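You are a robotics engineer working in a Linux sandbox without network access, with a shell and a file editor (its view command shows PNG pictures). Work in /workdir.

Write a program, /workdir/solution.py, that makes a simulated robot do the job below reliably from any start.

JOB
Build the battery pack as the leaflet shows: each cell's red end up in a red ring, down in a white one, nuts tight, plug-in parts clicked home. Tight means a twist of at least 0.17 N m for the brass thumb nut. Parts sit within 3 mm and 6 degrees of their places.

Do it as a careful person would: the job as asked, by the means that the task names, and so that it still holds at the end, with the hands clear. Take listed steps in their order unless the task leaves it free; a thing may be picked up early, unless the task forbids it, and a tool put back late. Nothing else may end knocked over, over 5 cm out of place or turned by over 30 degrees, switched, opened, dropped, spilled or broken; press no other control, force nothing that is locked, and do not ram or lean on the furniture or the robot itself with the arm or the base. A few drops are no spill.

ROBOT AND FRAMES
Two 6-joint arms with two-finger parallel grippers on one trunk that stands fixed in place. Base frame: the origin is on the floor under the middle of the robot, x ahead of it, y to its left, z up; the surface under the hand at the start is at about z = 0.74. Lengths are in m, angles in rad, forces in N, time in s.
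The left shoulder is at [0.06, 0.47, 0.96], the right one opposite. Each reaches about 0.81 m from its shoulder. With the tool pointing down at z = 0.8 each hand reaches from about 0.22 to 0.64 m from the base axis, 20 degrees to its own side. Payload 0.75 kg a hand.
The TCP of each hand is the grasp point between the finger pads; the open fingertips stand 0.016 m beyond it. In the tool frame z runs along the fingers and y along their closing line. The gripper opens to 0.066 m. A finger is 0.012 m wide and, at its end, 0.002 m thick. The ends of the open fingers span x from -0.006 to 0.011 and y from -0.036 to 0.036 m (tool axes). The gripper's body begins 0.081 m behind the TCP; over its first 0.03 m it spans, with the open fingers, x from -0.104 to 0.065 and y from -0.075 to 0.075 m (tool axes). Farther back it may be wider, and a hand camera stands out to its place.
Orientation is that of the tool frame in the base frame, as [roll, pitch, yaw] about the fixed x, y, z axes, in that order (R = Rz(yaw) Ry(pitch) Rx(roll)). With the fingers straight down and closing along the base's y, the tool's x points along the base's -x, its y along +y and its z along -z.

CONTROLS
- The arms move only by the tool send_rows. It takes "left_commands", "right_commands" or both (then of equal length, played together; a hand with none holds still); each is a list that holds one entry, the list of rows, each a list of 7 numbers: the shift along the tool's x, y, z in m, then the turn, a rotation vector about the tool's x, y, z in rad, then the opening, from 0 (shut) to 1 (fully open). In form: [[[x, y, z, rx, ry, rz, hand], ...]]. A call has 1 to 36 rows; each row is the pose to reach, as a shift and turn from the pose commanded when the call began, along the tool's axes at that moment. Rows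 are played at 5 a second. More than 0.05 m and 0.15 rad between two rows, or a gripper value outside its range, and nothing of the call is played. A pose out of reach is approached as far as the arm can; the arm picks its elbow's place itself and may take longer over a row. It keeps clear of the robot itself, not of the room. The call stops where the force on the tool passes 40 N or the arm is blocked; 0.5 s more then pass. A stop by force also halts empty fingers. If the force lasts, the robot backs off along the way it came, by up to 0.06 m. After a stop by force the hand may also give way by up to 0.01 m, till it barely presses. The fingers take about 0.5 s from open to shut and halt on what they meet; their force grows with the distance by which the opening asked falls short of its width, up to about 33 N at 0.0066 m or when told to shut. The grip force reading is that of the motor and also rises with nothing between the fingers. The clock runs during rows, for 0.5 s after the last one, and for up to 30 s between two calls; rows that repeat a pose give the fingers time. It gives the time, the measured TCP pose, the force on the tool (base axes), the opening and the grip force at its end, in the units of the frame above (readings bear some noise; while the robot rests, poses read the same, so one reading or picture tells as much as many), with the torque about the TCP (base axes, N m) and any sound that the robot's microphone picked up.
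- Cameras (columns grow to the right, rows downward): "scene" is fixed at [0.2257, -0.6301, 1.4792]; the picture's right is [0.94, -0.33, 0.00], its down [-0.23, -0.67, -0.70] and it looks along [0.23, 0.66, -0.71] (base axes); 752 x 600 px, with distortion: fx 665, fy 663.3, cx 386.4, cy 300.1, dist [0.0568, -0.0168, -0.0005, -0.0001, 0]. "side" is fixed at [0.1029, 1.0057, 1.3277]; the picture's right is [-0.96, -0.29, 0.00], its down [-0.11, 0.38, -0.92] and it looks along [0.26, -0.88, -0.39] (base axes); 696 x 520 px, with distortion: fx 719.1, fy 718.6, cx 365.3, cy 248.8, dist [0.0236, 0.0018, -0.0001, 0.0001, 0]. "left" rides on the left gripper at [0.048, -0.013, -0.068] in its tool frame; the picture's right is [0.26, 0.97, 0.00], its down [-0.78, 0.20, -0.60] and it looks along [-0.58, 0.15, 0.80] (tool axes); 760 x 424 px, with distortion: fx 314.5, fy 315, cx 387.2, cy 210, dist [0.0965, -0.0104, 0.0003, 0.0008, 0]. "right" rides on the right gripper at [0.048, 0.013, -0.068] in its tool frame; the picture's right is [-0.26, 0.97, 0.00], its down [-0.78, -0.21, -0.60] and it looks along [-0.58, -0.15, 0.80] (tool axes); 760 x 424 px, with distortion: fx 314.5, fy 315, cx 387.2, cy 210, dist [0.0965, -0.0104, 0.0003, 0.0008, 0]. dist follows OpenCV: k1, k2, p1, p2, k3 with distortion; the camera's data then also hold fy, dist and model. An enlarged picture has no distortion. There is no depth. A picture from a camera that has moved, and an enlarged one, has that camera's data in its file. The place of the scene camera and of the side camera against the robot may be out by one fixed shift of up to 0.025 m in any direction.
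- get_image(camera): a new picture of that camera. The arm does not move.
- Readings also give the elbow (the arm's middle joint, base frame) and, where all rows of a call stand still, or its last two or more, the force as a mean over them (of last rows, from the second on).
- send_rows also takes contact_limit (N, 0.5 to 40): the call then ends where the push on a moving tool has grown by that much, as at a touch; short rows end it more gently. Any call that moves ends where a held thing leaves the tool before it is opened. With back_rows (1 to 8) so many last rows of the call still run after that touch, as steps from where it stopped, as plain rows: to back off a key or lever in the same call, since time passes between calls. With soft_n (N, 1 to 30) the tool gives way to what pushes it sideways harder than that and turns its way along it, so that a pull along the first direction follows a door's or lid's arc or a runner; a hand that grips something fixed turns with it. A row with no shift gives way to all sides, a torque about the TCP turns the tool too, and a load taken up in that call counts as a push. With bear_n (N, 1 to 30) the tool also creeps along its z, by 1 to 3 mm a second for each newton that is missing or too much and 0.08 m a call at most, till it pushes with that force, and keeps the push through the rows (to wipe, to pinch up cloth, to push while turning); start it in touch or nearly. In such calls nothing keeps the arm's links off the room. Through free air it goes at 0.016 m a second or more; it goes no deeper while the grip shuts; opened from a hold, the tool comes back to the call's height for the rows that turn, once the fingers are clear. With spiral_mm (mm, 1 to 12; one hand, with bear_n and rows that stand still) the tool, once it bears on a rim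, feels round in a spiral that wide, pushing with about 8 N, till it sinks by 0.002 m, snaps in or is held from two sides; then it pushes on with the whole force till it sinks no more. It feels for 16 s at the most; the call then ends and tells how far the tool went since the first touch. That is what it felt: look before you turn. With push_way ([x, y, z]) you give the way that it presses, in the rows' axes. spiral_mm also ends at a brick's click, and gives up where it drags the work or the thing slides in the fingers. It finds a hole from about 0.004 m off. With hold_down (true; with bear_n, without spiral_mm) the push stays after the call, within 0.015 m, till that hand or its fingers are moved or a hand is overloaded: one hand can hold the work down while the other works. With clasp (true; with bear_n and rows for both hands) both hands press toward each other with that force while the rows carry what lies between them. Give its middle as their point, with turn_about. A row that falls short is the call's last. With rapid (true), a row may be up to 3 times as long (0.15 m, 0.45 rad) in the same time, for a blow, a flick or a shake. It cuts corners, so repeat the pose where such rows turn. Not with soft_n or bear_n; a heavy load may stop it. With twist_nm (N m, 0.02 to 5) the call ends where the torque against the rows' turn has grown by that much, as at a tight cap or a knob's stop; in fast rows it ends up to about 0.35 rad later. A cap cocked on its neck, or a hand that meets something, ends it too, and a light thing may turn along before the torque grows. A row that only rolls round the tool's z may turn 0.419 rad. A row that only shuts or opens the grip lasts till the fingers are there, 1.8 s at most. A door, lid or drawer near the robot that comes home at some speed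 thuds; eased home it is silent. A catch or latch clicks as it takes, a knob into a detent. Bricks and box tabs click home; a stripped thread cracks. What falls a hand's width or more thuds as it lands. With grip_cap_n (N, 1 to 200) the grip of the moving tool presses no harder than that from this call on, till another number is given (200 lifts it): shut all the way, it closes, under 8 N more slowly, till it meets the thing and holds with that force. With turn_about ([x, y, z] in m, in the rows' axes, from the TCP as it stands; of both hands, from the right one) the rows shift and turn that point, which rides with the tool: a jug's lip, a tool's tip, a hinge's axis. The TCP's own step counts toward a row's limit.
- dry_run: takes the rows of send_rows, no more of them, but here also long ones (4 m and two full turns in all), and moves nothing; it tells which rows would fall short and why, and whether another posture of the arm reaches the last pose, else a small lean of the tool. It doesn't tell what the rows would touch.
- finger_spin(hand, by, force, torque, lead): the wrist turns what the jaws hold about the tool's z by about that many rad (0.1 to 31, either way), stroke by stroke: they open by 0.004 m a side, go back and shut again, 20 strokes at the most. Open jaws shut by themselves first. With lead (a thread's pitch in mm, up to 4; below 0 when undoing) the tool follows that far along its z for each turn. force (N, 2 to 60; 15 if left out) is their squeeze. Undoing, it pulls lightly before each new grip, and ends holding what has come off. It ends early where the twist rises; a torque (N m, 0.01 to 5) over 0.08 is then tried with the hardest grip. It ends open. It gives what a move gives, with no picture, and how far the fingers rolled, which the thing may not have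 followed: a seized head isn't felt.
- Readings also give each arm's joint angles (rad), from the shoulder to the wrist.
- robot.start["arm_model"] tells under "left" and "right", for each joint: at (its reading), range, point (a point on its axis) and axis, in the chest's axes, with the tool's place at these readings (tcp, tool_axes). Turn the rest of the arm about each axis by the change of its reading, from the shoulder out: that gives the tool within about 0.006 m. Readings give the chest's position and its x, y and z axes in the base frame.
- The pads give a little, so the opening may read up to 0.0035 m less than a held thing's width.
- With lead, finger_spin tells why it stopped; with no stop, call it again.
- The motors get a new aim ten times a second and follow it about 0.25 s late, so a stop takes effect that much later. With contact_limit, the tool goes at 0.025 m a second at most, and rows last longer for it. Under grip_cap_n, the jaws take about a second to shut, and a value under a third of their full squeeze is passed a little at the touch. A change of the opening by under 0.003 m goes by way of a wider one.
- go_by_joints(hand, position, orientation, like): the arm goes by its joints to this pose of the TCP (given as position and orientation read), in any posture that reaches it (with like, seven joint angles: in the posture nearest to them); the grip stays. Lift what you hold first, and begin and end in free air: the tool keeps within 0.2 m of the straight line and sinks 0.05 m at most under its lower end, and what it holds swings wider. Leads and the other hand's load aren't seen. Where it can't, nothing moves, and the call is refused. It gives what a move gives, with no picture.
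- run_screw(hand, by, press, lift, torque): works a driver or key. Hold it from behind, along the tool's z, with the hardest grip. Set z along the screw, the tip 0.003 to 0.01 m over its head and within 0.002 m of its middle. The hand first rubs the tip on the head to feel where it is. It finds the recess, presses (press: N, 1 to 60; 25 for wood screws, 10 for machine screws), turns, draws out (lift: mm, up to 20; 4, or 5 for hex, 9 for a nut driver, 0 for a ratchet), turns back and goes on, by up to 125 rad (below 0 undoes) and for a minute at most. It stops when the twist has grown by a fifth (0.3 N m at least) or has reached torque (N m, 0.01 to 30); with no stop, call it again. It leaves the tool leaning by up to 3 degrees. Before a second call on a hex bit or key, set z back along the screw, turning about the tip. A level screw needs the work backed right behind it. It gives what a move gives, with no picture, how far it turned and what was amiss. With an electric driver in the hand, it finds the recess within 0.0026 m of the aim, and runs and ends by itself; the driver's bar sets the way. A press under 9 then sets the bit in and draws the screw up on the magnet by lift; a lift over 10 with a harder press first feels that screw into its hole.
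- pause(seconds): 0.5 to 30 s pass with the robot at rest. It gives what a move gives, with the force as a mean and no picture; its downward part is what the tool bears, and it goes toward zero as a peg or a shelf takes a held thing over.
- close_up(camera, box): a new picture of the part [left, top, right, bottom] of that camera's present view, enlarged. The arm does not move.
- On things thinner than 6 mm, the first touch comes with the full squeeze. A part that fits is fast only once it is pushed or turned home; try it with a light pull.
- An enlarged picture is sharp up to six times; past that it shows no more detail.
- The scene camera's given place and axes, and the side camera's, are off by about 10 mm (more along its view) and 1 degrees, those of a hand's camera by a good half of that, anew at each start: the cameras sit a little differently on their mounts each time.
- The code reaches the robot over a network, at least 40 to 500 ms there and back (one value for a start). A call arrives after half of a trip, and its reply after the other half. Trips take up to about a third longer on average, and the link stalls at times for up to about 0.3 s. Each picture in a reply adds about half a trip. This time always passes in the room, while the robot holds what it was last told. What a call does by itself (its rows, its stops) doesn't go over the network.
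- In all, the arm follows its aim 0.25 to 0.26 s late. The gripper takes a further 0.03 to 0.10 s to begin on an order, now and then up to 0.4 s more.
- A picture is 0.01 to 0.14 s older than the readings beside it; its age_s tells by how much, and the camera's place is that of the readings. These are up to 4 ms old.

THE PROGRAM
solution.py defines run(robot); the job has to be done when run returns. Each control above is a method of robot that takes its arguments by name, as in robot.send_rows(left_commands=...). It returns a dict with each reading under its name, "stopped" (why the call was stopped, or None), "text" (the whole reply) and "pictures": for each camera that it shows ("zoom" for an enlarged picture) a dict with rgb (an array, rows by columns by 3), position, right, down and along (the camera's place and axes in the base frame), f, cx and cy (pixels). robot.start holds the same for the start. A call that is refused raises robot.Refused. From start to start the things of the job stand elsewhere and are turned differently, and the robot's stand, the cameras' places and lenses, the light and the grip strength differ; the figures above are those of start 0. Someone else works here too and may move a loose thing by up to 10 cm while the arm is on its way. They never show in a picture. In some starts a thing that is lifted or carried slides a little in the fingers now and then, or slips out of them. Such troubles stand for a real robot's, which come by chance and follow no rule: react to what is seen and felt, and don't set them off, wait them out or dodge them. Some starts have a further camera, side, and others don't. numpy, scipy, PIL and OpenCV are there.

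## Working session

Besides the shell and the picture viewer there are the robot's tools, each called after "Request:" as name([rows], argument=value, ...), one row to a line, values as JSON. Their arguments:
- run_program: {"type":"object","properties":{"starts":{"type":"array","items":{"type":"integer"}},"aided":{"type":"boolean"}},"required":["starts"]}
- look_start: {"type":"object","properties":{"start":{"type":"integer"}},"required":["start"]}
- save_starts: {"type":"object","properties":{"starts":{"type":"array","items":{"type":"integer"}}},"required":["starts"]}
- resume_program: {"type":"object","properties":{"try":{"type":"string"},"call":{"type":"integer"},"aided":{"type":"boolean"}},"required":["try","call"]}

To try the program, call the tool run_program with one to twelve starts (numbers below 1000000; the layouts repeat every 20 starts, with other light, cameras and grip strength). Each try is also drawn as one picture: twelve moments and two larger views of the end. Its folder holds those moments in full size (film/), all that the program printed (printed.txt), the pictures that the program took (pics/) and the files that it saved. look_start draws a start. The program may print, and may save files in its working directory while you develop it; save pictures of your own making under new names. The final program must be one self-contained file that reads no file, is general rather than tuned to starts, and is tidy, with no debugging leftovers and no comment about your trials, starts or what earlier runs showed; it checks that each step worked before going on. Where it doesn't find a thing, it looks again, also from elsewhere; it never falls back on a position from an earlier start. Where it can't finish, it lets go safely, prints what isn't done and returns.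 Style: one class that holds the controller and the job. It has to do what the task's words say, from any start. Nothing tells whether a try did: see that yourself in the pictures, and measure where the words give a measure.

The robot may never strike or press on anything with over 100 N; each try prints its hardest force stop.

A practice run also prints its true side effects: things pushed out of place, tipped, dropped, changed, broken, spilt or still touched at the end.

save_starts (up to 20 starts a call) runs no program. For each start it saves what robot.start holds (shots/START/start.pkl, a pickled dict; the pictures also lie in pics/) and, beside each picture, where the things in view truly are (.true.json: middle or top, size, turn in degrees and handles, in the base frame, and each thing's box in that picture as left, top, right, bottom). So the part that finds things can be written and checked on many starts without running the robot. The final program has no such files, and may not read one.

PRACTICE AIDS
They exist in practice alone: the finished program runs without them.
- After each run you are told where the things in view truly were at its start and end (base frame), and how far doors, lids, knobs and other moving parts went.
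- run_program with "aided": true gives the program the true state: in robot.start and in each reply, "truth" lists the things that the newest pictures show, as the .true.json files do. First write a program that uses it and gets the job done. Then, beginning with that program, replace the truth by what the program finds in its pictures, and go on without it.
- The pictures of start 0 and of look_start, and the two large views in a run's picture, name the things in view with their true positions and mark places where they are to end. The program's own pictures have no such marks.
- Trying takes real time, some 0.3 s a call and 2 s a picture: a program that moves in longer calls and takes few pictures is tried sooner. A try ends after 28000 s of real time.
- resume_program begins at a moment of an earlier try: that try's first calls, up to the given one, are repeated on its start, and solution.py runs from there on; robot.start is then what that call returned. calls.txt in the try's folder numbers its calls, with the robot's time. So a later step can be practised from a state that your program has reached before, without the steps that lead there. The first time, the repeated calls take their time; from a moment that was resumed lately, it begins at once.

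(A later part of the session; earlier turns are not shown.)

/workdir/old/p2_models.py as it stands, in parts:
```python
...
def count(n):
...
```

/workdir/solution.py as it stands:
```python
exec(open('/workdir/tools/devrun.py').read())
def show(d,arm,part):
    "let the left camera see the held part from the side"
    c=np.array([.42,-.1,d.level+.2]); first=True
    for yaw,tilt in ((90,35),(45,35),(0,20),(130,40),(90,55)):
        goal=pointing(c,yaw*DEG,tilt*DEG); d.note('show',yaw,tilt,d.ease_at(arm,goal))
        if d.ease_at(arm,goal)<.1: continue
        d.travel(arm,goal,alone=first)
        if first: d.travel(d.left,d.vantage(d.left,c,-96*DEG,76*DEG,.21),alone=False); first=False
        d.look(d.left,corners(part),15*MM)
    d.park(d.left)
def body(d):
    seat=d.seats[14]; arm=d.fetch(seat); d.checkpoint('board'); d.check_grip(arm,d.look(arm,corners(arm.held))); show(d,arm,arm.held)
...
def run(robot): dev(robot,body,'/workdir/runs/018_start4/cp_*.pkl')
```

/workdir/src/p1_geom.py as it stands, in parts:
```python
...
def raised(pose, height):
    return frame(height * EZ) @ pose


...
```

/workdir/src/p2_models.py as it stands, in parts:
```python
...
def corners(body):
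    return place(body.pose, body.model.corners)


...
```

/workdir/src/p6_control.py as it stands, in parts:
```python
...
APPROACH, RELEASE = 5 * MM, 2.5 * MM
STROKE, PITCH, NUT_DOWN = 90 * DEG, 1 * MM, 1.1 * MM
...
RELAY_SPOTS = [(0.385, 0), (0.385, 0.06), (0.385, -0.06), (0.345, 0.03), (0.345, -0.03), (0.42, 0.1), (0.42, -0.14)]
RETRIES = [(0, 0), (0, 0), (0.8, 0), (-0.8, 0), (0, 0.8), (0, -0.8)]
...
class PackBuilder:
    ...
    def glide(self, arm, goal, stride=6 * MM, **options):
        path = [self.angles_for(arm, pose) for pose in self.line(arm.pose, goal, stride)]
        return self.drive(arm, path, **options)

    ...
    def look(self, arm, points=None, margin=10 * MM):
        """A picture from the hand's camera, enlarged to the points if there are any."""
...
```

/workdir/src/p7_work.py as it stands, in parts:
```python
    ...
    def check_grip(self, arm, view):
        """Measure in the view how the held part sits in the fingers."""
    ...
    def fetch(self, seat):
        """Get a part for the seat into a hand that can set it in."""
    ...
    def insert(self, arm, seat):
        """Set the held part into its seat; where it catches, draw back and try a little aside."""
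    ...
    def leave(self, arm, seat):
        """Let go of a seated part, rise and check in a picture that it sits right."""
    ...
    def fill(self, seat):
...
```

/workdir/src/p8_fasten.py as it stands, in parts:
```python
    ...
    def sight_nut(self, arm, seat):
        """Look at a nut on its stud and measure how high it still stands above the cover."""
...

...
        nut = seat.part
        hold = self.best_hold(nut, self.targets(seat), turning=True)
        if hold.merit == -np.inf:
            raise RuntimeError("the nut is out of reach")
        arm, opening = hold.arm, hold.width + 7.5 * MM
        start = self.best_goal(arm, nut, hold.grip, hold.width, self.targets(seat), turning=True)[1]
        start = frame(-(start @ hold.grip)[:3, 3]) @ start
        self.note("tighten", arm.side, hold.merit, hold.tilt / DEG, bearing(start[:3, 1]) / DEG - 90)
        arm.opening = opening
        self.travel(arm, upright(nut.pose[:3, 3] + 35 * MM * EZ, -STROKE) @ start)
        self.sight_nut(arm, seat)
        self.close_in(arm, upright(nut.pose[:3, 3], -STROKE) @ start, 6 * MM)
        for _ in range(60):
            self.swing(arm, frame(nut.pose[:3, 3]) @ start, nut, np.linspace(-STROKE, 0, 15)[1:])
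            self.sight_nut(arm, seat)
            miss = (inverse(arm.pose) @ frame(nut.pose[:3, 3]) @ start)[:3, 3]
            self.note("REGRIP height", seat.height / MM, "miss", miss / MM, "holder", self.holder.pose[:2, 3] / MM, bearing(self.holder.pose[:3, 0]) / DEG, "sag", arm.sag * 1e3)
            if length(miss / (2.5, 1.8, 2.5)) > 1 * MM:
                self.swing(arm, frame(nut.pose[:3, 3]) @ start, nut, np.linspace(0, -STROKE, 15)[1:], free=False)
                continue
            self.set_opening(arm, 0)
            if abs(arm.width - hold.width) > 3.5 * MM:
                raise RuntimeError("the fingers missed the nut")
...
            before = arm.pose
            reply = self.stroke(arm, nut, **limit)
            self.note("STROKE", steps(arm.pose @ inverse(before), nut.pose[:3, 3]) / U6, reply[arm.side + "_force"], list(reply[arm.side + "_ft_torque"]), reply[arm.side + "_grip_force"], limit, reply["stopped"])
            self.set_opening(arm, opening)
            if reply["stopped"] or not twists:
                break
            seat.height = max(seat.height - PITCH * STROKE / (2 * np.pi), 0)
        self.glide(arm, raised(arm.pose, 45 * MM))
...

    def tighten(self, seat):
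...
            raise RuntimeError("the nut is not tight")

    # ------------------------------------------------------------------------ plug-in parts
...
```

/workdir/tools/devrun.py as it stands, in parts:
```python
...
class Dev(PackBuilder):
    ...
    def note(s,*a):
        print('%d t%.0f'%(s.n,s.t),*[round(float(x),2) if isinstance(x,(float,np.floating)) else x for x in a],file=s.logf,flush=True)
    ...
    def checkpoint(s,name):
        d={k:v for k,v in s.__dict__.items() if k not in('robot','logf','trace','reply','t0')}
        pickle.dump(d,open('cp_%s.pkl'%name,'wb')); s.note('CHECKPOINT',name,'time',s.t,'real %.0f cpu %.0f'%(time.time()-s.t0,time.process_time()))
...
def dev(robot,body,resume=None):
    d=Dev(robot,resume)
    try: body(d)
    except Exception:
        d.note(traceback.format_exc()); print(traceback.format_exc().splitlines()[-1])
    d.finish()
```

```bash
cd /workdir; grep -vE " (pack|base|fit) v0|  step" runs/025_start4/log.txt | cut -c1-200
```

```text
656 t1186 resumed /workdir/v/cpx_656.pkl
658 t1191 SEAT nut [-72.   0.  98.] 1.0
658 t1191 tighten left 0.27 30.0 3.04
666 t1211 REGRIP height 0.11 miss [-0.6  0.4  0.8] holder [504.7 -51.3] -87.31 sag [ -0.1 -10.3 -29.   -0.4  14.7   5. ]
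668 t1216 STROKE [  1.7   0.4  -0.1   0.4  -0.4 -90.5] [-10.3, 8.1, 0.6] [0.02, -0.3, 0.14] 23.3 {'twist_nm': 0.26} None
671 t1222 REGRIP height -0.03 miss [-0.5 -1.1  1.3] holder [505.2 -51.4] -87.47 sag [ -1.   -7.  -34.3   1.2  16.4   1.7]
673 t1228 STROKE [  2.5   0.1  -0.3   0.3  -0.5 -90. ] [-10.2, 7.8, -0.3] [-0.07, -0.26, 0.1] 23.0 {'twist_nm': 0.26} None
676 t1234 REGRIP height -0.19 miss [-1.4  0.7  1.8] holder [506.5 -51.2] -87.67 sag [  1.5 -14.5 -20.3  -0.1   5.8   6.8]
679 t1242 REGRIP height -0.16 miss [ 1.9 -1.2  0.2] holder [506.6 -51.1] -87.74 sag [ -1.2 -13.6 -20.5   1.8   7.3   2.6]
682 t1250 REGRIP height -0.16 miss [-0.   0.4  0.9] holder [506.5 -51.3] -87.78 sag [  1.2 -16.2 -15.6  -1.3   3.6   5.9]
684 t1258 STROKE [  1.1   1.1  -0.6  -0.2  -0.1 -89.2] [-11.4, 8.8, -0.1] [-0.01, -0.19, 0.2] 22.9 {'twist_nm': 0.26} None
687 t1262 REGRIP height -0.15 miss [-0.5 -1.6  0.8] holder [506.8 -51.5] -87.84 sag [ -0.2  -6.4 -35.1  -1.3  15.    5.3]
689 t1270 STROKE [ -0.1  -1.8  -0.7  -0.3   0.1 -89.8] [-14.4, 10.3, 0.2] [-0.02, -0.27, 0.34] 22.8 {'twist_nm': 0.22} None
692 t1275 REGRIP height -0.05 miss [0.1 1.1 0.5] holder [506.6 -51. ] -87.75 sag [ -0.5  -9.8 -28.2   4.2  10.3   2. ]
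694 t1282 STROKE [  1.5   0.3  -0.6   0.2   0.2 -89.2] [-12.3, 9.1, 0.0] [-0.06, -0.21, 0.24] 22.8 {'twist_nm': 0.22} None
697 t1287 REGRIP height -0.1 miss [1.  0.1 0.5] holder [506.8 -51. ] -87.81 sag [ -0.1 -20.2  -6.3   3.2  -5.5  -2.2]
699 t1292 REPLY send_rows stopped in row 9 (left hand): the torque grew by the amount asked; the commanded pose is now the measured one | ['stopped in row 9 (left hand): the torque grew by the amount 
699 t1292 STROKE [  0.9   0.8  -1.3  -0.2  -0.2 -52.3] [0.2, 0.4, 1.0] [0.05, 0.27, -0.08] 23.0 {'twist_nm': 0.2} stopped in row 9 (left hand): the torque grew by the amount asked; the commanded pose 
701 t1293 END height -0.44
702 t1298 CHECKPOINT seat12 time 1297.6 real 231 cpu 15
702 t1298 SEAT nut [72.  0. 98.] 1.0
702 t1298 hold nut left -0.12 24.0 36.0 180.0 [0.  0.  9.5]
710 t1314 gripped nut 22.6
713 t1322 grip [ 5.5 -0.1  2.6] [-33.6   0.4 -46.4]
720 t1333 hold nut right 0.71 24.0 15.0 345.0 [0.  0.  9.5]
727 t1351 gripped nut 22.6
730 t1356 grip [-1.9  0.1  3.6] [-13.8  -0.1 -55.6]
733 t1360 grip [-2.   0.1  3.7] [-13.5  -0.1 -55.7]
736 t1365 entry
742 t1374 grip [-2.4  0.1  2.7] [-13.9  -0.2 -55.6]
742 t1374 nut started [-0.2  0.2  4.2]
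745 t1378 tighten right 0.73 18.0 -252.43
752 t1394 REGRIP height 4.8 miss [0.9 2.7 2.1] holder [506.5 -50.6] -87.59 sag [ -2.5 -18.  -12.5   2.    7.3   3.4]
755 t1404 REGRIP height 5.15 miss [-1.2 -1.1  0.7] holder [506.4 -50.4] -87.65 sag [ -2.6 -18.6  -9.9   4.7   2.5  -2.1]
757 t1410 STROKE [ -1.8  -0.3  -0.2  -0.3   0.4 -90.1] [-5.3, -5.1, 1.3] [0.17, 0.1, 0.01] 23.1 {} None
760 t1415 REGRIP height 4.61 miss [ 0.2 -0.1 -0. ] holder [506.  -51.2] -88.07 sag [ -3.8 -14.5 -18.    2.    6.5   0.3]
762 t1422 STROKE [ -0.8   0.7  -0.6  -0.3   0.2 -90.2] [-8.9, -8.2, 0.0] [0.37, -0.09, 0.05] 23.0 {} None
765 t1426 REGRIP height 4.3 miss [-0.3 -1.   0.6] holder [506.2 -51.3] -88.13 sag [ -5.9 -11.6 -23.    4.9   9.5  -3.8]
767 t1433 STROKE [ -1.2  -0.   -0.7  -0.2   0.3 -90. ] [-11.6, -9.2, 2.4] [0.26, -0.05, 0.03] 22.7 {} None
770 t1439 REGRIP height 3.34 miss [-2.4  1.4  1.5] holder [505.6 -51.9] -88.36 sag [ -1.5 -12.  -21.8   2.5   9.2   2.5]
773 t1448 REGRIP height 4.08 miss [-0.8 -0.4  0.5] holder [505.5 -51.5] -88.42 sag [  0.3 -14.1 -18.   -0.5   4.2   8.2]
775 t1455 STROKE [ -0.6   0.5  -0.5   0.    0.2 -90.1] [-11.4, -7.9, 1.3] [0.23, -0.15, 0.04] 23.0 {} None
778 t1460 REGRIP height 4.18 miss [-0.2 -0.2  0.5] holder [505.5 -52.6] -88.62 sag [  0.5 -13.6 -19.6  -2.7   6.6   6.5]
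780 t1467 STROKE [ -0.8   1.1  -0.3   0.1   0.1 -89.9] [-9.9, -8.6, -0.8] [0.31, -0.08, 0.06] 22.5 {} None
783 t1472 REGRIP height 3.99 miss [ 1.  -1.1 -0. ] holder [505.6 -52.5] -88.67 sag [ -4.  -11.7 -22.7  -1.5  11.    2.1]
785 t1479 STROKE [ -0.3   0.2  -0.3  -0.5   0.2 -90.1] [-10.7, -8.9, 0.5] [0.4, -0.12, 0.04] 23.8 {} None
788 t1483 REGRIP height 3.65 miss [-2.  -0.8  1. ] holder [504.8 -51.5] -88.59 sag [ -0.9 -13.6 -20.5  -4.7   6.2   5.8]
790 t1490 STROKE [ -0.3   0.7  -0.2  -0.1  -0.  -90.1] [-9.0, -8.3, -1.0] [0.27, -0.15, 0.02] 22.9 {} None
793 t1495 REGRIP height 3.18 miss [-1.2 -0.7  0.7] holder [505.1 -51.7] -88.68 sag [ -1.6 -10.7 -25.1   0.3   9.4   4.2]
795 t1501 STROKE [ -0.5   0.4  -0.6  -0.2   0.1 -90.3] [-11.5, -9.0, 1.6] [0.27, -0.11, 0.07] 22.8 {} None
798 t1506 REGRIP height 2.77 miss [0.3 0.6 0.3] holder [505.2 -52.1] -88.78 sag [ -1.4 -16.1 -15.3  -4.1   3.9   4.3]
800 t1512 STROKE [ -0.5   0.9  -0.6   0.2  -0.2 -90.2] [-9.1, -7.5, 0.7] [0.35, -0.01, 0.0] 22.6 {} None
803 t1517 REGRIP height 2.67 miss [-0.7  0.2  1.1] holder [505.1 -52.1] -88.9 sag [ -0.7 -15.1 -15.1  -3.2   4.2   8.1]
805 t1524 STROKE [ -0.8   0.6  -0.5  -0.3  -0.  -90.3] [-8.8, -7.1, 1.5] [0.29, -0.03, 0.07] 23.4 {} None
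808 t1528 REGRIP height 3.1 miss [-1.3 -0.5 -0.5] holder [504.5 -53.1] -89.07 sag [ -0.6 -15.4 -19.3  -3.1   8.4   9.6]
810 t1534 STROKE [ -1.1   0.9  -0.2  -0.3   0.  -90.5] [-9.7, -7.1, -0.2] [0.39, -0.12, 0.03] 23.2 {} None
813 t1539 REGRIP height 2.24 miss [ 0.  -0.   1.6] holder [504.6 -52.1] -89.26 sag [ -3.3 -14.9 -15.4   2.3   4.5   4.2]
815 t1546 STROKE [ -0.6   0.   -0.4   0.1   0.2 -89.9] [-9.2, -7.6, 0.6] [0.21, -0.15, 0.05] 23.5 {} None
818 t1551 REGRIP height 1.96 miss [-0.8 -0.   1. ] holder [504.5 -52.3] -89.28 sag [ -1.2 -12.5 -20.9  -2.1  10.5   1.9]
820 t1558 STROKE [ -0.8   0.6  -0.2  -0.4  -0.3 -90.1] [-7.5, -6.9, 0.7] [0.17, 0.03, 0.01] 22.8 {} None
823 t1562 REGRIP height 2.26 miss [-0.5 -0.1  0.3] holder [504.4 -53.3] -89.5 sag [ -1.3 -14.2 -17.3  -1.7   6.8   7. ]
825 t1569 STROKE [ -0.7   0.6  -0.6  -0.1   0.  -90.2] [-2.0, -1.1, 0.9] [-0.04, 0.32, -0.05] 22.9 {} None
828 t1573 REGRIP height 1.66 miss [-1.1 -0.3  1.3] holder [504.  -52.5] -89.58 sag [ -1.1 -12.9 -18.4  -1.2   6.5   7.1]
830 t1580 STROKE [ -0.6   0.3  -0.4  -0.1  -0.2 -90.7] [-7.2, -6.8, 2.0] [0.14, 0.06, 0.0] 22.7 {} None
833 t1585 REGRIP height 2.27 miss [-1.2 -0.1 -0.1] holder [504.  -53.3] -89.58 sag [ -0.6 -13.3 -19.2  -0.5   9.    3.2]
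835 t1591 STROKE [ -0.6   1.   -0.5  -0.2   0.1 -90.2] [-2.8, -2.3, 2.0] [0.04, 0.19, -0.02] 23.2 {} None
838 t1596 REGRIP height 1.44 miss [-0.8 -0.5  0.6] holder [503.9 -52.3] -89.69 sag [  0.3 -14.4 -18.9  -3.6   8.2  10.1]
840 t1602 STROKE [ -0.8  -0.1  -0.4  -0.1  -0.1 -90.5] [-11.4, -9.0, 0.8] [0.33, -0.03, 0.0] 22.6 {} None
843 t1607 REGRIP height 2.01 miss [ 0.6 -0.3  0.4] holder [503.6 -53.3] -89.79 sag [ -2.6 -15.7 -14.9  -0.6   4.8   4. ]
845 t1614 STROKE [ -1.1   0.5  -0.4  -0.3   0.2 -90.2] [-7.0, -6.1, 1.1] [0.13, 0.09, -0.01] 23.3 {} None
848 t1618 REGRIP height 1.89 miss [-1.9  0.3  1.3] holder [503.2 -53.3] -89.95 sag [ -0.8 -11.9 -21.9   0.1  10.6   1.9]
850 t1624 STROKE [ -0.9   0.6  -0.2  -0.1   0.2 -89.8] [-7.5, -6.6, 0.9] [0.37, -0.02, 0.02] 23.0 {} None
853 t1630 REGRIP height 1.26 miss [-0.6 -0.2  0.7] holder [503.  -52.9] -90.12 sag [ -0.4 -14.6 -16.9  -1.7   7.    7.1]
855 t1636 STROKE [ -0.3   0.7  -0.4   0.   -0.2 -90.2] [-8.6, -7.2, -1.5] [0.4, -0.11, 0.02] 23.1 {} None
858 t1641 REGRIP height 1.42 miss [-0.3 -0.8  0.4] holder [503.2 -53.4] -90.15 sag [ -0.9 -15.7 -14.6  -2.3   4.7   4.8]
860 t1647 STROKE [ -1.3   0.2  -0.4  -0.3  -0.1 -90.2] [-4.5, -4.4, 2.1] [0.09, 0.24, 0.02] 23.2 {} None
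863 t1652 REGRIP height 0.99 miss [-0.8 -0.2  0.6] holder [502.8 -53.2] -90.41 sag [ -3.1 -11.9 -21.6   2.6  10.7   2.6]
865 t1658 STROKE [ -0.7   0.3  -0.5  -0.5   0.3 -90.1] [-9.2, -8.1, 0.3] [0.33, -0.09, 0.05] 22.5 {'twist_nm': 0.26} None
868 t1663 REGRIP height 0.81 miss [-0.8  0.6  1.5] holder [502.5 -53.3] -90.59 sag [ -0.3 -13.8 -16.3  -2.1   6.1   3.1]
870 t1669 STROKE [ -0.2   0.9  -0.2  -0.3  -0.5 -89.6] [-9.4, -8.0, 0.8] [0.32, -0.15, 0.07] 23.4 {'twist_nm': 0.26} None
873 t1674 REGRIP height 0.67 miss [ 0.6 -1.  -0. ] holder [502.9 -54.1] -90.85 sag [ -2.7 -15.6 -12.9  -0.7   1.8  -1.6]
875 t1680 STROKE [ -0.5   0.1  -0.7  -0.4  -0.5 -88.9] [-9.8, -8.2, 1.2] [0.31, -0.07, 0.17] 23.1 {'twist_nm': 0.26} None
878 t1685 REGRIP height 0.47 miss [-2.4 -0.4 -0.3] holder [502.9 -54.1] -91.12 sag [  0.4 -15.  -19.4  -4.6   5.5   7.6]
880 t1694 STROKE [ -0.2   0.9  -0.7  -0.2  -0.5 -89.5] [-8.0, -7.3, -0.4] [0.28, -0.16, 0.17] 23.5 {'twist_nm': 0.26} None
883 t1698 REGRIP height 0.5 miss [-0.3 -0.6  1.5] holder [503.2 -54.3] -91.11 sag [ -1.2 -12.4 -19.8  -1.4   6.2   3. ]
885 t1707 STROKE [ -0.5   0.8  -1.4  -0.4  -0.1 -89.5] [-7.7, -8.8, 0.5] [0.31, -0.1, 0.11] 22.8 {'twist_nm': 0.26} None
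888 t1712 REGRIP height 0.53 miss [-0.9  0.2  0.6] holder [503.1 -54.6] -91.28 sag [ -0.9 -11.1 -21.8  -1.    7.2   1.8]
890 t1720 STROKE [  0.    0.7  -1.9  -0.4  -0.3 -89.5] [-9.3, -7.1, 0.5] [0.31, -0.11, 0.09] 22.6 {'twist_nm': 0.26} None
893 t1725 REGRIP height 0.48 miss [ 0.   0.1 -0.3] holder [503.1 -54.4] -91.37 sag [ -2.8 -14.4 -16.3  -0.3   5.7  -0.4]
895 t1733 STROKE [ -0.1   0.2  -1.4  -0.4  -0.4 -89.3] [-8.9, -8.0, 0.4] [0.3, -0.11, 0.13] 23.1 {'twist_nm': 0.26} None
898 t1738 REGRIP height 0.51 miss [-1.2 -0.6  0.5] holder [503.2 -54.5] -91.39 sag [ -1.4 -15.1 -15.4  -2.5   2.7   3. ]
900 t1745 STROKE [ -0.5   0.7  -1.5  -0.1  -0.1 -89.3] [-9.8, -8.0, 0.3] [0.29, -0.08, 0.12] 22.9 {'twist_nm': 0.26} None
903 t1750 REGRIP height 0.49 miss [-2.   1.2 -0.3] holder [503.1 -54.6] -91.64 sag [ -1.6 -19.1 -10.4   2.5   3.1  -1.4]
906 t1758 REGRIP height 0.5 miss [ 0.1 -1.   0.5] holder [502.8 -54.6] -91.67 sag [ -1.8 -17.2 -13.2  -1.7   3.4   3.4]
908 t1766 STROKE [ -1.7   0.4  -1.4  -0.4  -0.1 -89.2] [-8.9, -8.2, 0.2] [0.28, -0.14, 0.14] 22.8 {'twist_nm': 0.26} None
911 t1771 REGRIP height 0.48 miss [-1.5  0.9  0.8] holder [502.3 -54.9] -92.1 sag [ -1.1 -15.3 -15.8  -0.1   6.1   2.3]
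913 t1780 STROKE [ -1.3   0.7  -1.2  -0.3  -0.3 -89.3] [-8.6, -6.9, -1.3] [0.26, -0.13, 0.12] 22.8 {'twist_nm': 0.26} None
916 t1784 REGRIP height 0.47 miss [-0.6 -0.1 -0.2] holder [502.5 -55.2] -92.26 sag [  0.7 -17.4 -13.6  -5.3   4.9   6.3]
918 t1792 STROKE [ -1.5   0.6  -1.4  -0.5  -0.5 -89.1] [-7.5, -6.5, 0.1] [0.22, -0.13, 0.18] 22.9 {'twist_nm': 0.26} None
921 t1797 REGRIP height 0.46 miss [-0.8 -0.4  0.6] holder [502.5 -55.2] -92.32 sag [ -2.7 -19.   -9.    3.8   1.2   1.7]
923 t1805 STROKE [ -1.9   0.2  -1.4  -0.4  -0.1 -89. ] [-7.2, -7.5, 0.2] [0.28, -0.11, 0.17] 22.5 {'twist_nm': 0.26} None
926 t1810 REGRIP height 0.42 miss [-0.4  0.4  0.6] holder [502.  -55.5] -92.7 sag [ -2.  -16.6 -14.4  -2.5   6.7   7.9]
928 t1818 STROKE [ -0.6   0.6  -1.2  -0.5  -0.5 -89.1] [-5.3, -4.4, -0.7] [0.07, 0.0, 0.17] 22.5 {'twist_nm': 0.26} None
931 t1823 REGRIP height 0.41 miss [-0.6 -0.9  0.7] holder [502.  -55.5] -92.75 sag [ -2.9 -14.  -17.8  -1.9   9.2   3. ]
933 t1831 STROKE [ -0.4   0.3  -1.9  -0.3  -0.6 -89.1] [-7.4, -6.8, 0.5] [0.38, -0.13, 0.2] 23.3 {'twist_nm': 0.26} None
936 t1835 REGRIP height 0.36 miss [-1.5 -0.4  0.8] holder [502.1 -55.7] -92.92 sag [ -1.4 -18.5  -9.   -2.1  -0.9   7.6]
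938 t1844 STROKE [ -1.8   0.6  -1.6  -0.3  -0.2 -89.1] [-7.7, -6.9, -0.8] [0.22, -0.11, 0.19] 23.9 {'twist_nm': 0.26} None
941 t1848 REGRIP height 0.45 miss [-0.7 -0.8  0.5] holder [502.  -55.7] -92.98 sag [ -1.4 -12.8 -20.4  -5.    9.    4.4]
943 t1856 STROKE [  0.5   0.6  -1.2  -0.5  -0.7 -88.8] [-6.8, -5.1, 0.0] [0.29, -0.03, 0.19] 22.9 {'twist_nm': 0.26} None
946 t1861 REGRIP height 0.46 miss [-1.   1.2  1. ] holder [501.8 -56. ] -93.21 sag [ -0.6 -18.1  -8.2  -2.3   0.1   7.5]
948 t1870 STROKE [ -1.5   0.6  -1.8  -0.2  -0.5 -89.3] [-7.8, -7.2, -1.1] [0.26, -0.14, 0.19] 23.2 {'twist_nm': 0.26} None
951 t1875 REGRIP height 0.47 miss [-0.9 -2.  -0. ] holder [502.3 -56.1] -93.09 sag [ -2.1 -10.7 -23.8   0.2  14.4   3.8]
954 t1883 REGRIP height 0.49 miss [-1.4 -0.7  0.5] holder [502.3 -56. ] -93.11 sag [ -0.7 -15.5 -15.2  -0.2   3.9   2.7]
956 t1891 STROKE [ -0.7   0.7  -1.3  -0.3  -0.2 -88.9] [-8.9, -7.3, 0.2] [0.28, -0.16, 0.17] 23.2 {'twist_nm': 0.26} None
959 t1896 REGRIP height 0.46 miss [-1.   0.7 -0.2] holder [501.9 -56.3] -93.6 sag [ -0.3 -14.7 -18.7  -2.    8.9   3.3]
961 t1904 STROKE [ -1.5   1.   -0.8  -0.4  -0.4 -89.1] [-8.3, -7.2, 0.0] [0.35, -0.11, 0.16] 23.1 {'twist_nm': 0.26} None
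964 t1908 REGRIP height 0.47 miss [-0.6 -0.2  0.4] holder [501.8 -56.4] -93.83 sag [  0.1 -14.3 -19.5  -3.3   8.8  11.6]
966 t1916 STROKE [ -0.5   0.6  -1.3  -0.2  -0.1 -89.5] [-9.3, -8.9, 0.1] [0.25, -0.2, 0.15] 22.3 {'twist_nm': 0.26} None
969 t1921 REGRIP height 0.47 miss [-0.3 -0.2  0.3] holder [501.9 -56.5] -93.88 sag [ -0.  -15.8 -16.9  -5.    7.4   7.7]
971 t1929 STROKE [ -0.8   0.3  -1.1  -0.3  -0.4 -89.3] [-7.1, -7.2, 0.7] [0.18, 0.02, 0.16] 22.7 {'twist_nm': 0.26} None
974 t1934 REGRIP height 0.5 miss [-0.8  0.1  1.6] holder [501.7 -56.7] -94.06 sag [ -1.3 -12.5 -18.6   0.1   8.4   2.2]
976 t1942 STROKE [ -0.7   0.7  -1.5  -0.4  -0.2 -89.1] [-7.9, -6.9, -0.4] [0.25, -0.11, 0.17] 22.6 {'twist_nm': 0.26} None
979 t1947 REGRIP height 0.47 miss [-1.  -0.  -0.1] holder [501.5 -56.6] -94.09 sag [ -0.5 -18.8  -8.5   0.1   0.4   2.6]
981 t1954 STROKE [ -1.4   0.5  -1.1  -0.4  -0.3 -88.7] [-7.4, -6.9, -0.4] [0.24, -0.15, 0.18] 22.6 {'twist_nm': 0.26} None
984 t1959 REGRIP height 0.5 miss [-0.3 -1.1 -0.1] holder [501.7 -56.6] -94.1 sag [ -1.  -17.3 -12.6  -1.    4.2   6. ]
986 t1967 STROKE [ -1.3   0.   -1.2  -0.4  -0.2 -89.6] [-8.5, -7.5, -0.4] [0.34, -0.13, 0.18] 23.0 {'twist_nm': 0.26} None
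989 t1972 REGRIP height 0.46 miss [-1.8  0.1  0.4] holder [501.3 -56.8] -94.38 sag [  1.  -15.4 -17.2  -2.3   6.9   7.1]
991 t1981 STROKE [ -0.6   0.6  -0.7  -0.1  -0.3 -89.1] [-8.7, -7.9, 0.7] [0.3, -0.08, 0.18] 23.6 {'twist_nm': 0.26} None
994 t1986 REGRIP height 0.51 miss [ 1.2 -0.6  0.7] holder [501.3 -56.9] -94.45 sag [ -2.1 -18.3  -7.7  -1.5  -1.6  -0.3]
996 t1994 STROKE [ -1.1   0.4  -1.6  -0.1  -0.3 -88.6] [-8.4, -6.7, -0.2] [0.3, -0.13, 0.17] 23.8 {'twist_nm': 0.26} None
999 t1999 REGRIP height 0.52 miss [-1.4 -0.3 -0.2] holder [501.2 -57.1] -94.89 sag [ -1.1 -18.8 -11.   -3.    1.9   5.1]
1001 t2008 STROKE [ -1.6   0.6  -1.   -0.4  -0.3 -89.4] [-8.9, -8.5, -0.4] [0.39, -0.07, 0.16] 23.0 {'twist_nm': 0.26} None
1004 t2012 pack v1004 0.62 155 [-0.4 -0.1 -0.4  0.3  0.  -0.1] [0.1 0.1 0.1 0.1 0.  0.1]
1004 t2012 base v1004 0.72 73 [-0.2  0.  -0.   0.  -0.1 -0.1] [0.1 0.2 0.2 0.1 0.1 0.1]
1004 t2012 fit v1004 nut 0.65 49 [-0.  -0.1  0.1 -0.3 -0.2 -0. ] [0.1 0.2 0.2 0.2 0.3 0.5]
1004 t2012 REGRIP height 0.41 miss [-1.2  0.4  1.3] holder [500.9 -57.2] -94.99 sag [  0.1 -19.9  -7.5  -2.6   0.4   8.1]
1006 t2021 STROKE [ -1.7   1.   -1.4  -0.2  -0.3 -89.7] [-5.7, -3.0, -0.2] [0.13, 0.1, 0.15] 23.4 {'twist_nm': 0.26} None
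1009 t2026 pack v1009 0.58 131 [ 0.3  0.2 -0.6  0.3  0.   0.2] [0.1 0.1 0.1 0.1 0.  0.1]
1009 t2026 base v1009 0.63 48 [-0.3 -0.  -0.   0.  -0.1 -0.3] [0.1 0.2 0.2 0.1 0.1 0.1]
1009 t2026 fit v1009 nut 0.66 48 [ 0.  -0.1  0.3 -0.3 -0.1 -0. ] [0.1 0.2 0.2 0.2 0.3 0.5]
1009 t2026 REGRIP height 0.47 miss [-1.3 -1.7  0.3] holder [500.9 -57. ] -94.77 sag [  0.6 -15.7 -16.2  -3.8   6.9   9.4]
1012 t2034 pack v1012 0.58 131 [ 0.3  0.1 -0.6  0.3  0.   0. ] [0.1 0.1 0.1 0.1 0.  0.1]
1012 t2034 base v1012 0.63 47 [-0.3 -0.  -0.   0.  -0.1 -0.3] [0.1 0.2 0.2 0.1 0.1 0.1]
1012 t2034 fit v1012 nut 0.67 48 [-0.  -0.1  0.  -0.3 -0.1 -0. ] [0.1 0.2 0.2 0.2 0.3 0.5]
1012 t2034 REGRIP height 0.5 miss [-0.3 -1.8 -0. ] holder [501.2 -56.9] -94.75 sag [ -1.3 -14.4 -18.   -1.9   4.5   5.1]
1014 t2043 STROKE [  0.   -0.5  -1.   -0.1  -0.3 -89.6] [-5.2, -4.6, 2.5] [0.07, 0.16, 0.1] 23.0 {'twist_nm': 0.26} None
1017 t2048 pack v1017 0.62 165 [-1.7 -0.8 -0.3  0.4 -0.  -0.7] [0.1 0.1 0.1 0.1 0.  0.1]
1017 t2048 base v1017 0.74 74 [-0.3 -0.1  0.   0.  -0.1 -0.2] [0.1 0.2 0.2 0.1 0.1 0.1]
1017 t2048 fit v1017 nut 0.68 49 [ 0.  -0.   0.1 -0.3 -0.1 -0. ] [0.1 0.2 0.2 0.2 0.3 0.5]
1017 t2048 REGRIP height 0.35 miss [-0.5  2.6  1.3] holder [500.4 -57.7] -95.49 sag [ -1.2 -17.1  -8.4   1.1  -1.9   6.6]
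1020 t2056 pack v1020 0.54 137 [-0.   0.  -0.5  0.3 -0.  -0.1] [0.1 0.1 0.1 0.1 0.  0.1]
1020 t2056 base v1020 0.64 51 [-0.3  0.  -0.1  0.  -0.1 -0.2] [0.1 0.2 0.2 0.1 0.1 0.1]
1020 t2056 fit v1020 nut 0.66 49 [ 0.  -0.2  0.1 -0.3 -0.2 -0. ] [0.1 0.2 0.2 0.2 0.3 0.5]
1020 t2056 REGRIP height 0.42 miss [-0.8 -0.7 -0.4] holder [500.6 -57.7] -95.59 sag [ -2.2 -14.9 -14.9   0.1   4.5   1.7]
1022 t2064 STROKE [ -0.8   0.4  -0.8  -0.   -0.1 -89.3] [-8.2, -6.7, -0.7] [0.25, -0.13, 0.16] 23.6 {'twist_nm': 0.26} None
1025 t2070 pack v1025 0.62 156 [-0.3  0.2 -0.7  0.3  0.  -0.1] [0.1 0.1 0.1 0.1 0.  0.1]
1025 t2070 base v1025 0.72 73 [-0.2 -0.  -0.  -0.  -0.1 -0.1] [0.1 0.2 0.2 0.1 0.1 0.1]
1025 t2070 fit v1025 nut 0.66 50 [ 0.  -0.2  0.2 -0.2 -0.2 -0. ] [0.1 0.2 0.2 0.2 0.3 0.5]
1025 t2070 REGRIP height 0.36 miss [-1.7 -0.2  0. ] holder [500.5 -57.5] -95.73 sag [ -1.5 -13.  -19.9   0.    9.9   4.3]
1027 t2079 STROKE [ -0.9   0.5  -1.2  -0.4  -0.2 -89.5] [-8.1, -6.9, 0.3] [0.35, -0.08, 0.14] 23.1 {'twist_nm': 0.26} None
1030 t2084 pack v1030 0.63 157 [-0.4 -0.4 -0.3  0.3 -0.  -0.2] [0.1 0.1 0.1 0.1 0.  0.1]
1030 t2084 base v1030 0.74 75 [-0.2 -0.  -0.   0.  -0.1 -0.1] [0.1 0.2 0.2 0.1 0.1 0.1]
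1030 t2084 fit v1030 nut 0.66 50 [ 0.  -0.1  0.2 -0.2 -0.1 -0. ] [0.1 0.2 0.2 0.2 0.3 0.5]
1030 t2084 REGRIP height 0.34 miss [-1.1 -0.3  0.6] holder [500.3 -57.9] -95.95 sag [  0.6 -15.8 -14.1  -2.6   1.1   5.2]
1032 t2093 STROKE [  0.1   1.1  -1.1  -0.2  -0.3 -89.3] [-5.6, -5.4, -0.6] [0.28, -0.08, 0.12] 22.9 {'twist_nm': 0.26} None
1035 t2097 pack v1035 0.63 158 [-0.1  0.1 -0.2  0.3 -0.  -0.1] [0.1 0.1 0.1 0.1 0.  0.1]
1035 t2097 base v1035 0.72 75 [-0.2 -0.  -0.1  0.  -0.1 -0.1] [0.1 0.2 0.2 0.1 0.1 0.1]
1035 t2097 fit v1035 nut 0.65 49 [ 0.  -0.1  0.3 -0.2 -0.1 -0. ] [0.1 0.2 0.2 0.2 0.3 0.5]
1035 t2097 REGRIP height 0.34 miss [ 0.4  0.3 -0.5] holder [500.2 -57.8] -96.02 sag [ -3.3 -14.6 -17.3   0.6  11.3   5.8]
1037 t2106 STROKE [ -0.7   0.9  -1.2  -0.4  -0.  -89.3] [-7.5, -7.0, -0.4] [0.28, -0.11, 0.15] 22.9 {'twist_nm': 0.22} None
1039 t2107 pack v1039 0.39 89 [ 0.7  0.1 -0.1  0.4  0.1  0.4] [0.1 0.1 0.1 0.1 0.1 0.1]
1039 t2107 fit v1039 nut 0.53 37 [-0.  -0.1  0.  -0.   0.  -0. ] [0.2 0.1 0.2 0.3 0.3 0.5]
1039 t2107 END height 0.1
1040 t2110 Traceback (most recent call last):
  File "<string>", line 58, in dev
  File "solution.py", line 17, in body
    d.fill(d.seats[13]); d.checkpoint('seat13')
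    ~~~~~~^^^^^^^^^^^^^
  File "all.py", line 1468, in fill
    self.tighten(seat)
    ~~~~~~~~~~~~^^^^^^
  File "all.py", line 1539, in tighten
    raise RuntimeError("the nut is not tight")
RuntimeError: the nut is not tight

1040 t2110 CHECKPOINT end time 2110.0 real 1848 cpu 126
```

```bash
cd /workdir; python3 - <<'E'
def sub(f,a,b):
    s=open(f).read(); assert s.count(a)==1,(f,a,s.count(a)); open(f,'w').write(s.replace(a,b))
f='src/p8_fasten.py'
sub(f,'''        """Turn a started nut down stroke by stroke, until the twist tells that it is tight."""
        nut, twists = seat.part, list(TWISTS)
''','''        """Turn a started nut down stroke by stroke; tells whether the twist ended a stroke with the nut down."""
        nut = seat.part
''')
sub(f,'def tighten(self, seat):','def run_down(self, seat, twists):')
sub(f,'''            limit = {"twist_nm": twists.pop(0) if seat.height < NUT_DOWN else twists[0]} if seat.height < 1 * MM else {}
''','''            limit = {"twist_nm": twists.pop(0)} if seat.height < NUT_DOWN else {}
''')
sub(f,'''        self.sight_nut(arm, seat)
        self.note("END height", seat.height / MM)
        self.glide(arm, raised(arm.pose, 45 * MM))
        if not arm.adrift or seat.height > NUT_DOWN:
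            raise RuntimeError("the nut is not tight")
''','''        self.glide(arm, raised(arm.pose, 45 * MM))
        return arm.adrift and seat.height < NUT_DOWN

    def tighten(self, seat):
        """Run the nut down until it resists, then take hold afresh and prove the twist."""
        if not (self.run_down(seat, TWISTS + PROOFS) and self.run_down(seat, list(PROOFS))):
            raise RuntimeError("the nut is not tight")
''')
sub('src/p6_control.py','''90 * DEG, 1 * MM, 0.4 * MM
# The twist (N m) that ends each of the strokes on a nut that is down; a weak grip slips before the first ones.
TWISTS = [0.26] * 3 + [0.22] * 2 + [0.2] * 3 + [0.18] * 6
''','''90 * DEG, 1 * MM, 1.1 * MM
# The twist (N m) that ends each stroke on a nut that is nearly down; a weak grip slips before the higher ones.
TWISTS, PROOFS = [0.26] * 7 + [0.22] * 2, [0.2] * 2 + [0.175] * 6
''')
s=open('solution.py').read(); j=s.index('def body')
s=s[:j]+'''def body(d):
    seat=d.seats[14]; arm=d.fetch(seat); d.checkpoint('board'); d.check_grip(arm,d.look(arm,corners(arm.held))); show(d,arm,arm.held)
    d.insert(arm,seat); d.leave(arm,seat); d.checkpoint('seat14')
    for k in (15,16): d.fill(d.seats[k]); d.checkpoint('seat%d'%k)
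def run(robot): dev(robot,body,'/workdir/runs/018_start4/cp_*.pkl')
'''
open('solution.py','w').write(s)
E
```

```text
(no output)
```

Request:
resume_program(try="018_start4", call=522)

```text
start 4: the program ran to its end; ended at 920 s after 10 calls; force stops 0; side effects: pack guard is still touched; picture: runs/026_start4/film.png
truly, at the start (base frame, m): teal lithium cell middle [0.375, 0.245, 0.757], turned 90.0 degrees; teal lithium cell middle [0.375, 0.195, 0.757], turned 90.0 degrees; teal lithium cell middle [0.375, 0.145, 0.757], turned 90.0 degrees; teal lithium cell middle [0.375, 0.095, 0.757], turned 90.0 degrees; teal lithium cell middle [0.475, 0.245, 0.757], turned 90.0 degrees; teal lithium cell middle [0.475, 0.195, 0.757], turned 90.0 degrees; teal lithium cell middle [0.475, 0.145, 0.757], turned 90.0 degrees; teal lithium cell middle [0.475, 0.095, 0.757], turned 90.0 degrees; cell spacer grid middle [0.365, -0.272, 0.769], turned -90.0 degrees; copper contact plate middle [0.585, 0.225, 0.756], turned -90.0 degrees; copper contact plate middle [0.585, 0.14, 0.756], turned -90.0 degrees; battery pack cover middle [0.46, -0.272, 0.767], turned -90.0 degrees; brass thumb nut middle [0.555, 0.078, 0.754], turned 90.0 degrees; brass thumb nut middle [0.61, 0.078, 0.754], turned 90.0 degrees; green temperature probe middle [0.57, -0.262, 0.772], turned -90.0 degrees; blue blade fuse middle [0.57, -0.21, 0.761], turned -90.0 degrees
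truly, at the end (base frame, m): teal lithium cell middle [0.488, -0.067, 0.791], turned 134.0 degrees; teal lithium cell middle [0.488, -0.033, 0.791], turned 148.0 degrees; teal lithium cell middle [0.488, -0.007, 0.791], turned -44.0 degrees; teal lithium cell middle [0.522, -0.007, 0.791], turned 151.0 degrees; teal lithium cell middle [0.488, -0.093, 0.791], turned 179.0 degrees; cell spacer grid middle [0.505, -0.049, 0.821], turned 90.0 degrees; copper contact plate middle [0.505, -0.079, 0.831], turned 90.0 degrees; copper contact plate middle [0.505, -0.02, 0.831], turned -90.0 degrees; battery pack cover middle [0.505, -0.049, 0.847], turned -90.0 degrees; brass thumb nut middle [0.555, 0.078, 0.754], turned 90.0 degrees; brass thumb nut middle [0.61, 0.078, 0.754], turned 90.0 degrees; green temperature probe middle [0.57, -0.262, 0.772], turned -90.0 degrees; blue blade fuse middle [0.57, -0.21, 0.761], turned -90.0 degrees; red protection module middle [0.564, -0.331, 0.79], turned -90.0 degrees; folded orange t-shirt middle [0.541, -0.604, 0.749], turned -91.0 degrees; folded orange t-shirt middle [0.524, -0.609, 0.769], turned -89.0 degrees
RuntimeError: the board is not seen in the fingers
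```

```bash
cd /workdir; r=$(ls -d runs/* | tail -1); echo $r; cut -c1-170 $r/log.txt | head -130
```

```text
runs/026_start4
522 t906 resumed /workdir/runs/018_start4/cp_seat11.pkl
522 t906 hold board right 0.41 9.8 24.0 180.0 [0. 8. 7.]
524 t909 fit v0524 board 0.52 147 [ 0.7 -1.6  0.4  1.4 -0.4  1.9] [0.  0.1 0.2 0.2 0.3 0.1]
525 t911   step right 22.95 [ 0.2  2.  20.1 -0.2 -0.1 -0.1] [-8.3, -0.5, 2.7]
526 t912   step right 11.08 [ 0.9  0.3  9.2 -0.2 -0.1 -0.1] [-6.0, -1.3, 2.9]
527 t914   step right 6.0 [ 1.  -0.4  3.8  0.4  0.2  0.1] [-3.6, -0.1, 2.2]
528 t915   step right 3.8 [ 2.2  1.1  1.4  0.2 -0.3  0.2] [0.6, -0.9, 2.4]
529 t916   step right 2.0 [ 2.1  0.9  0.4  0.2 -0.1 -0.2] [-4.3, -0.8, 5.0]
530 t918 gripped board 9.0
531 t920 CHECKPOINT board time 919.7 real 17 cpu 1
532 t920 fit v0532 board 0.37 66 [ 1.5  1.2 -1.2 -2.3 -1.5 -0.5] [0.  0.1 0.1 0.2 0.2 0.1]
532 t920 Traceback (most recent call last):
  File "<string>", line 58, in dev
  File "solution.py", line 13, in body
    seat=d.seats[14]; arm=d.fetch(seat); d.checkpoint('board'); d.check_grip(arm,d.look(arm,corners(arm.held))); show(d,arm,arm.held)
                                                                ~~~~~~~~~~~~^^^^^^^^^^^^^^^^^^^^^^^^^^^^^^^^^^^
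  File "all.py", line 1268, in check_grip
    raise RuntimeError(f"the {part.kind} is not seen in the fingers")
RuntimeError: the board is not seen in the fingers

532 t920 CHECKPOINT end time 919.7 real 18 cpu 1
```

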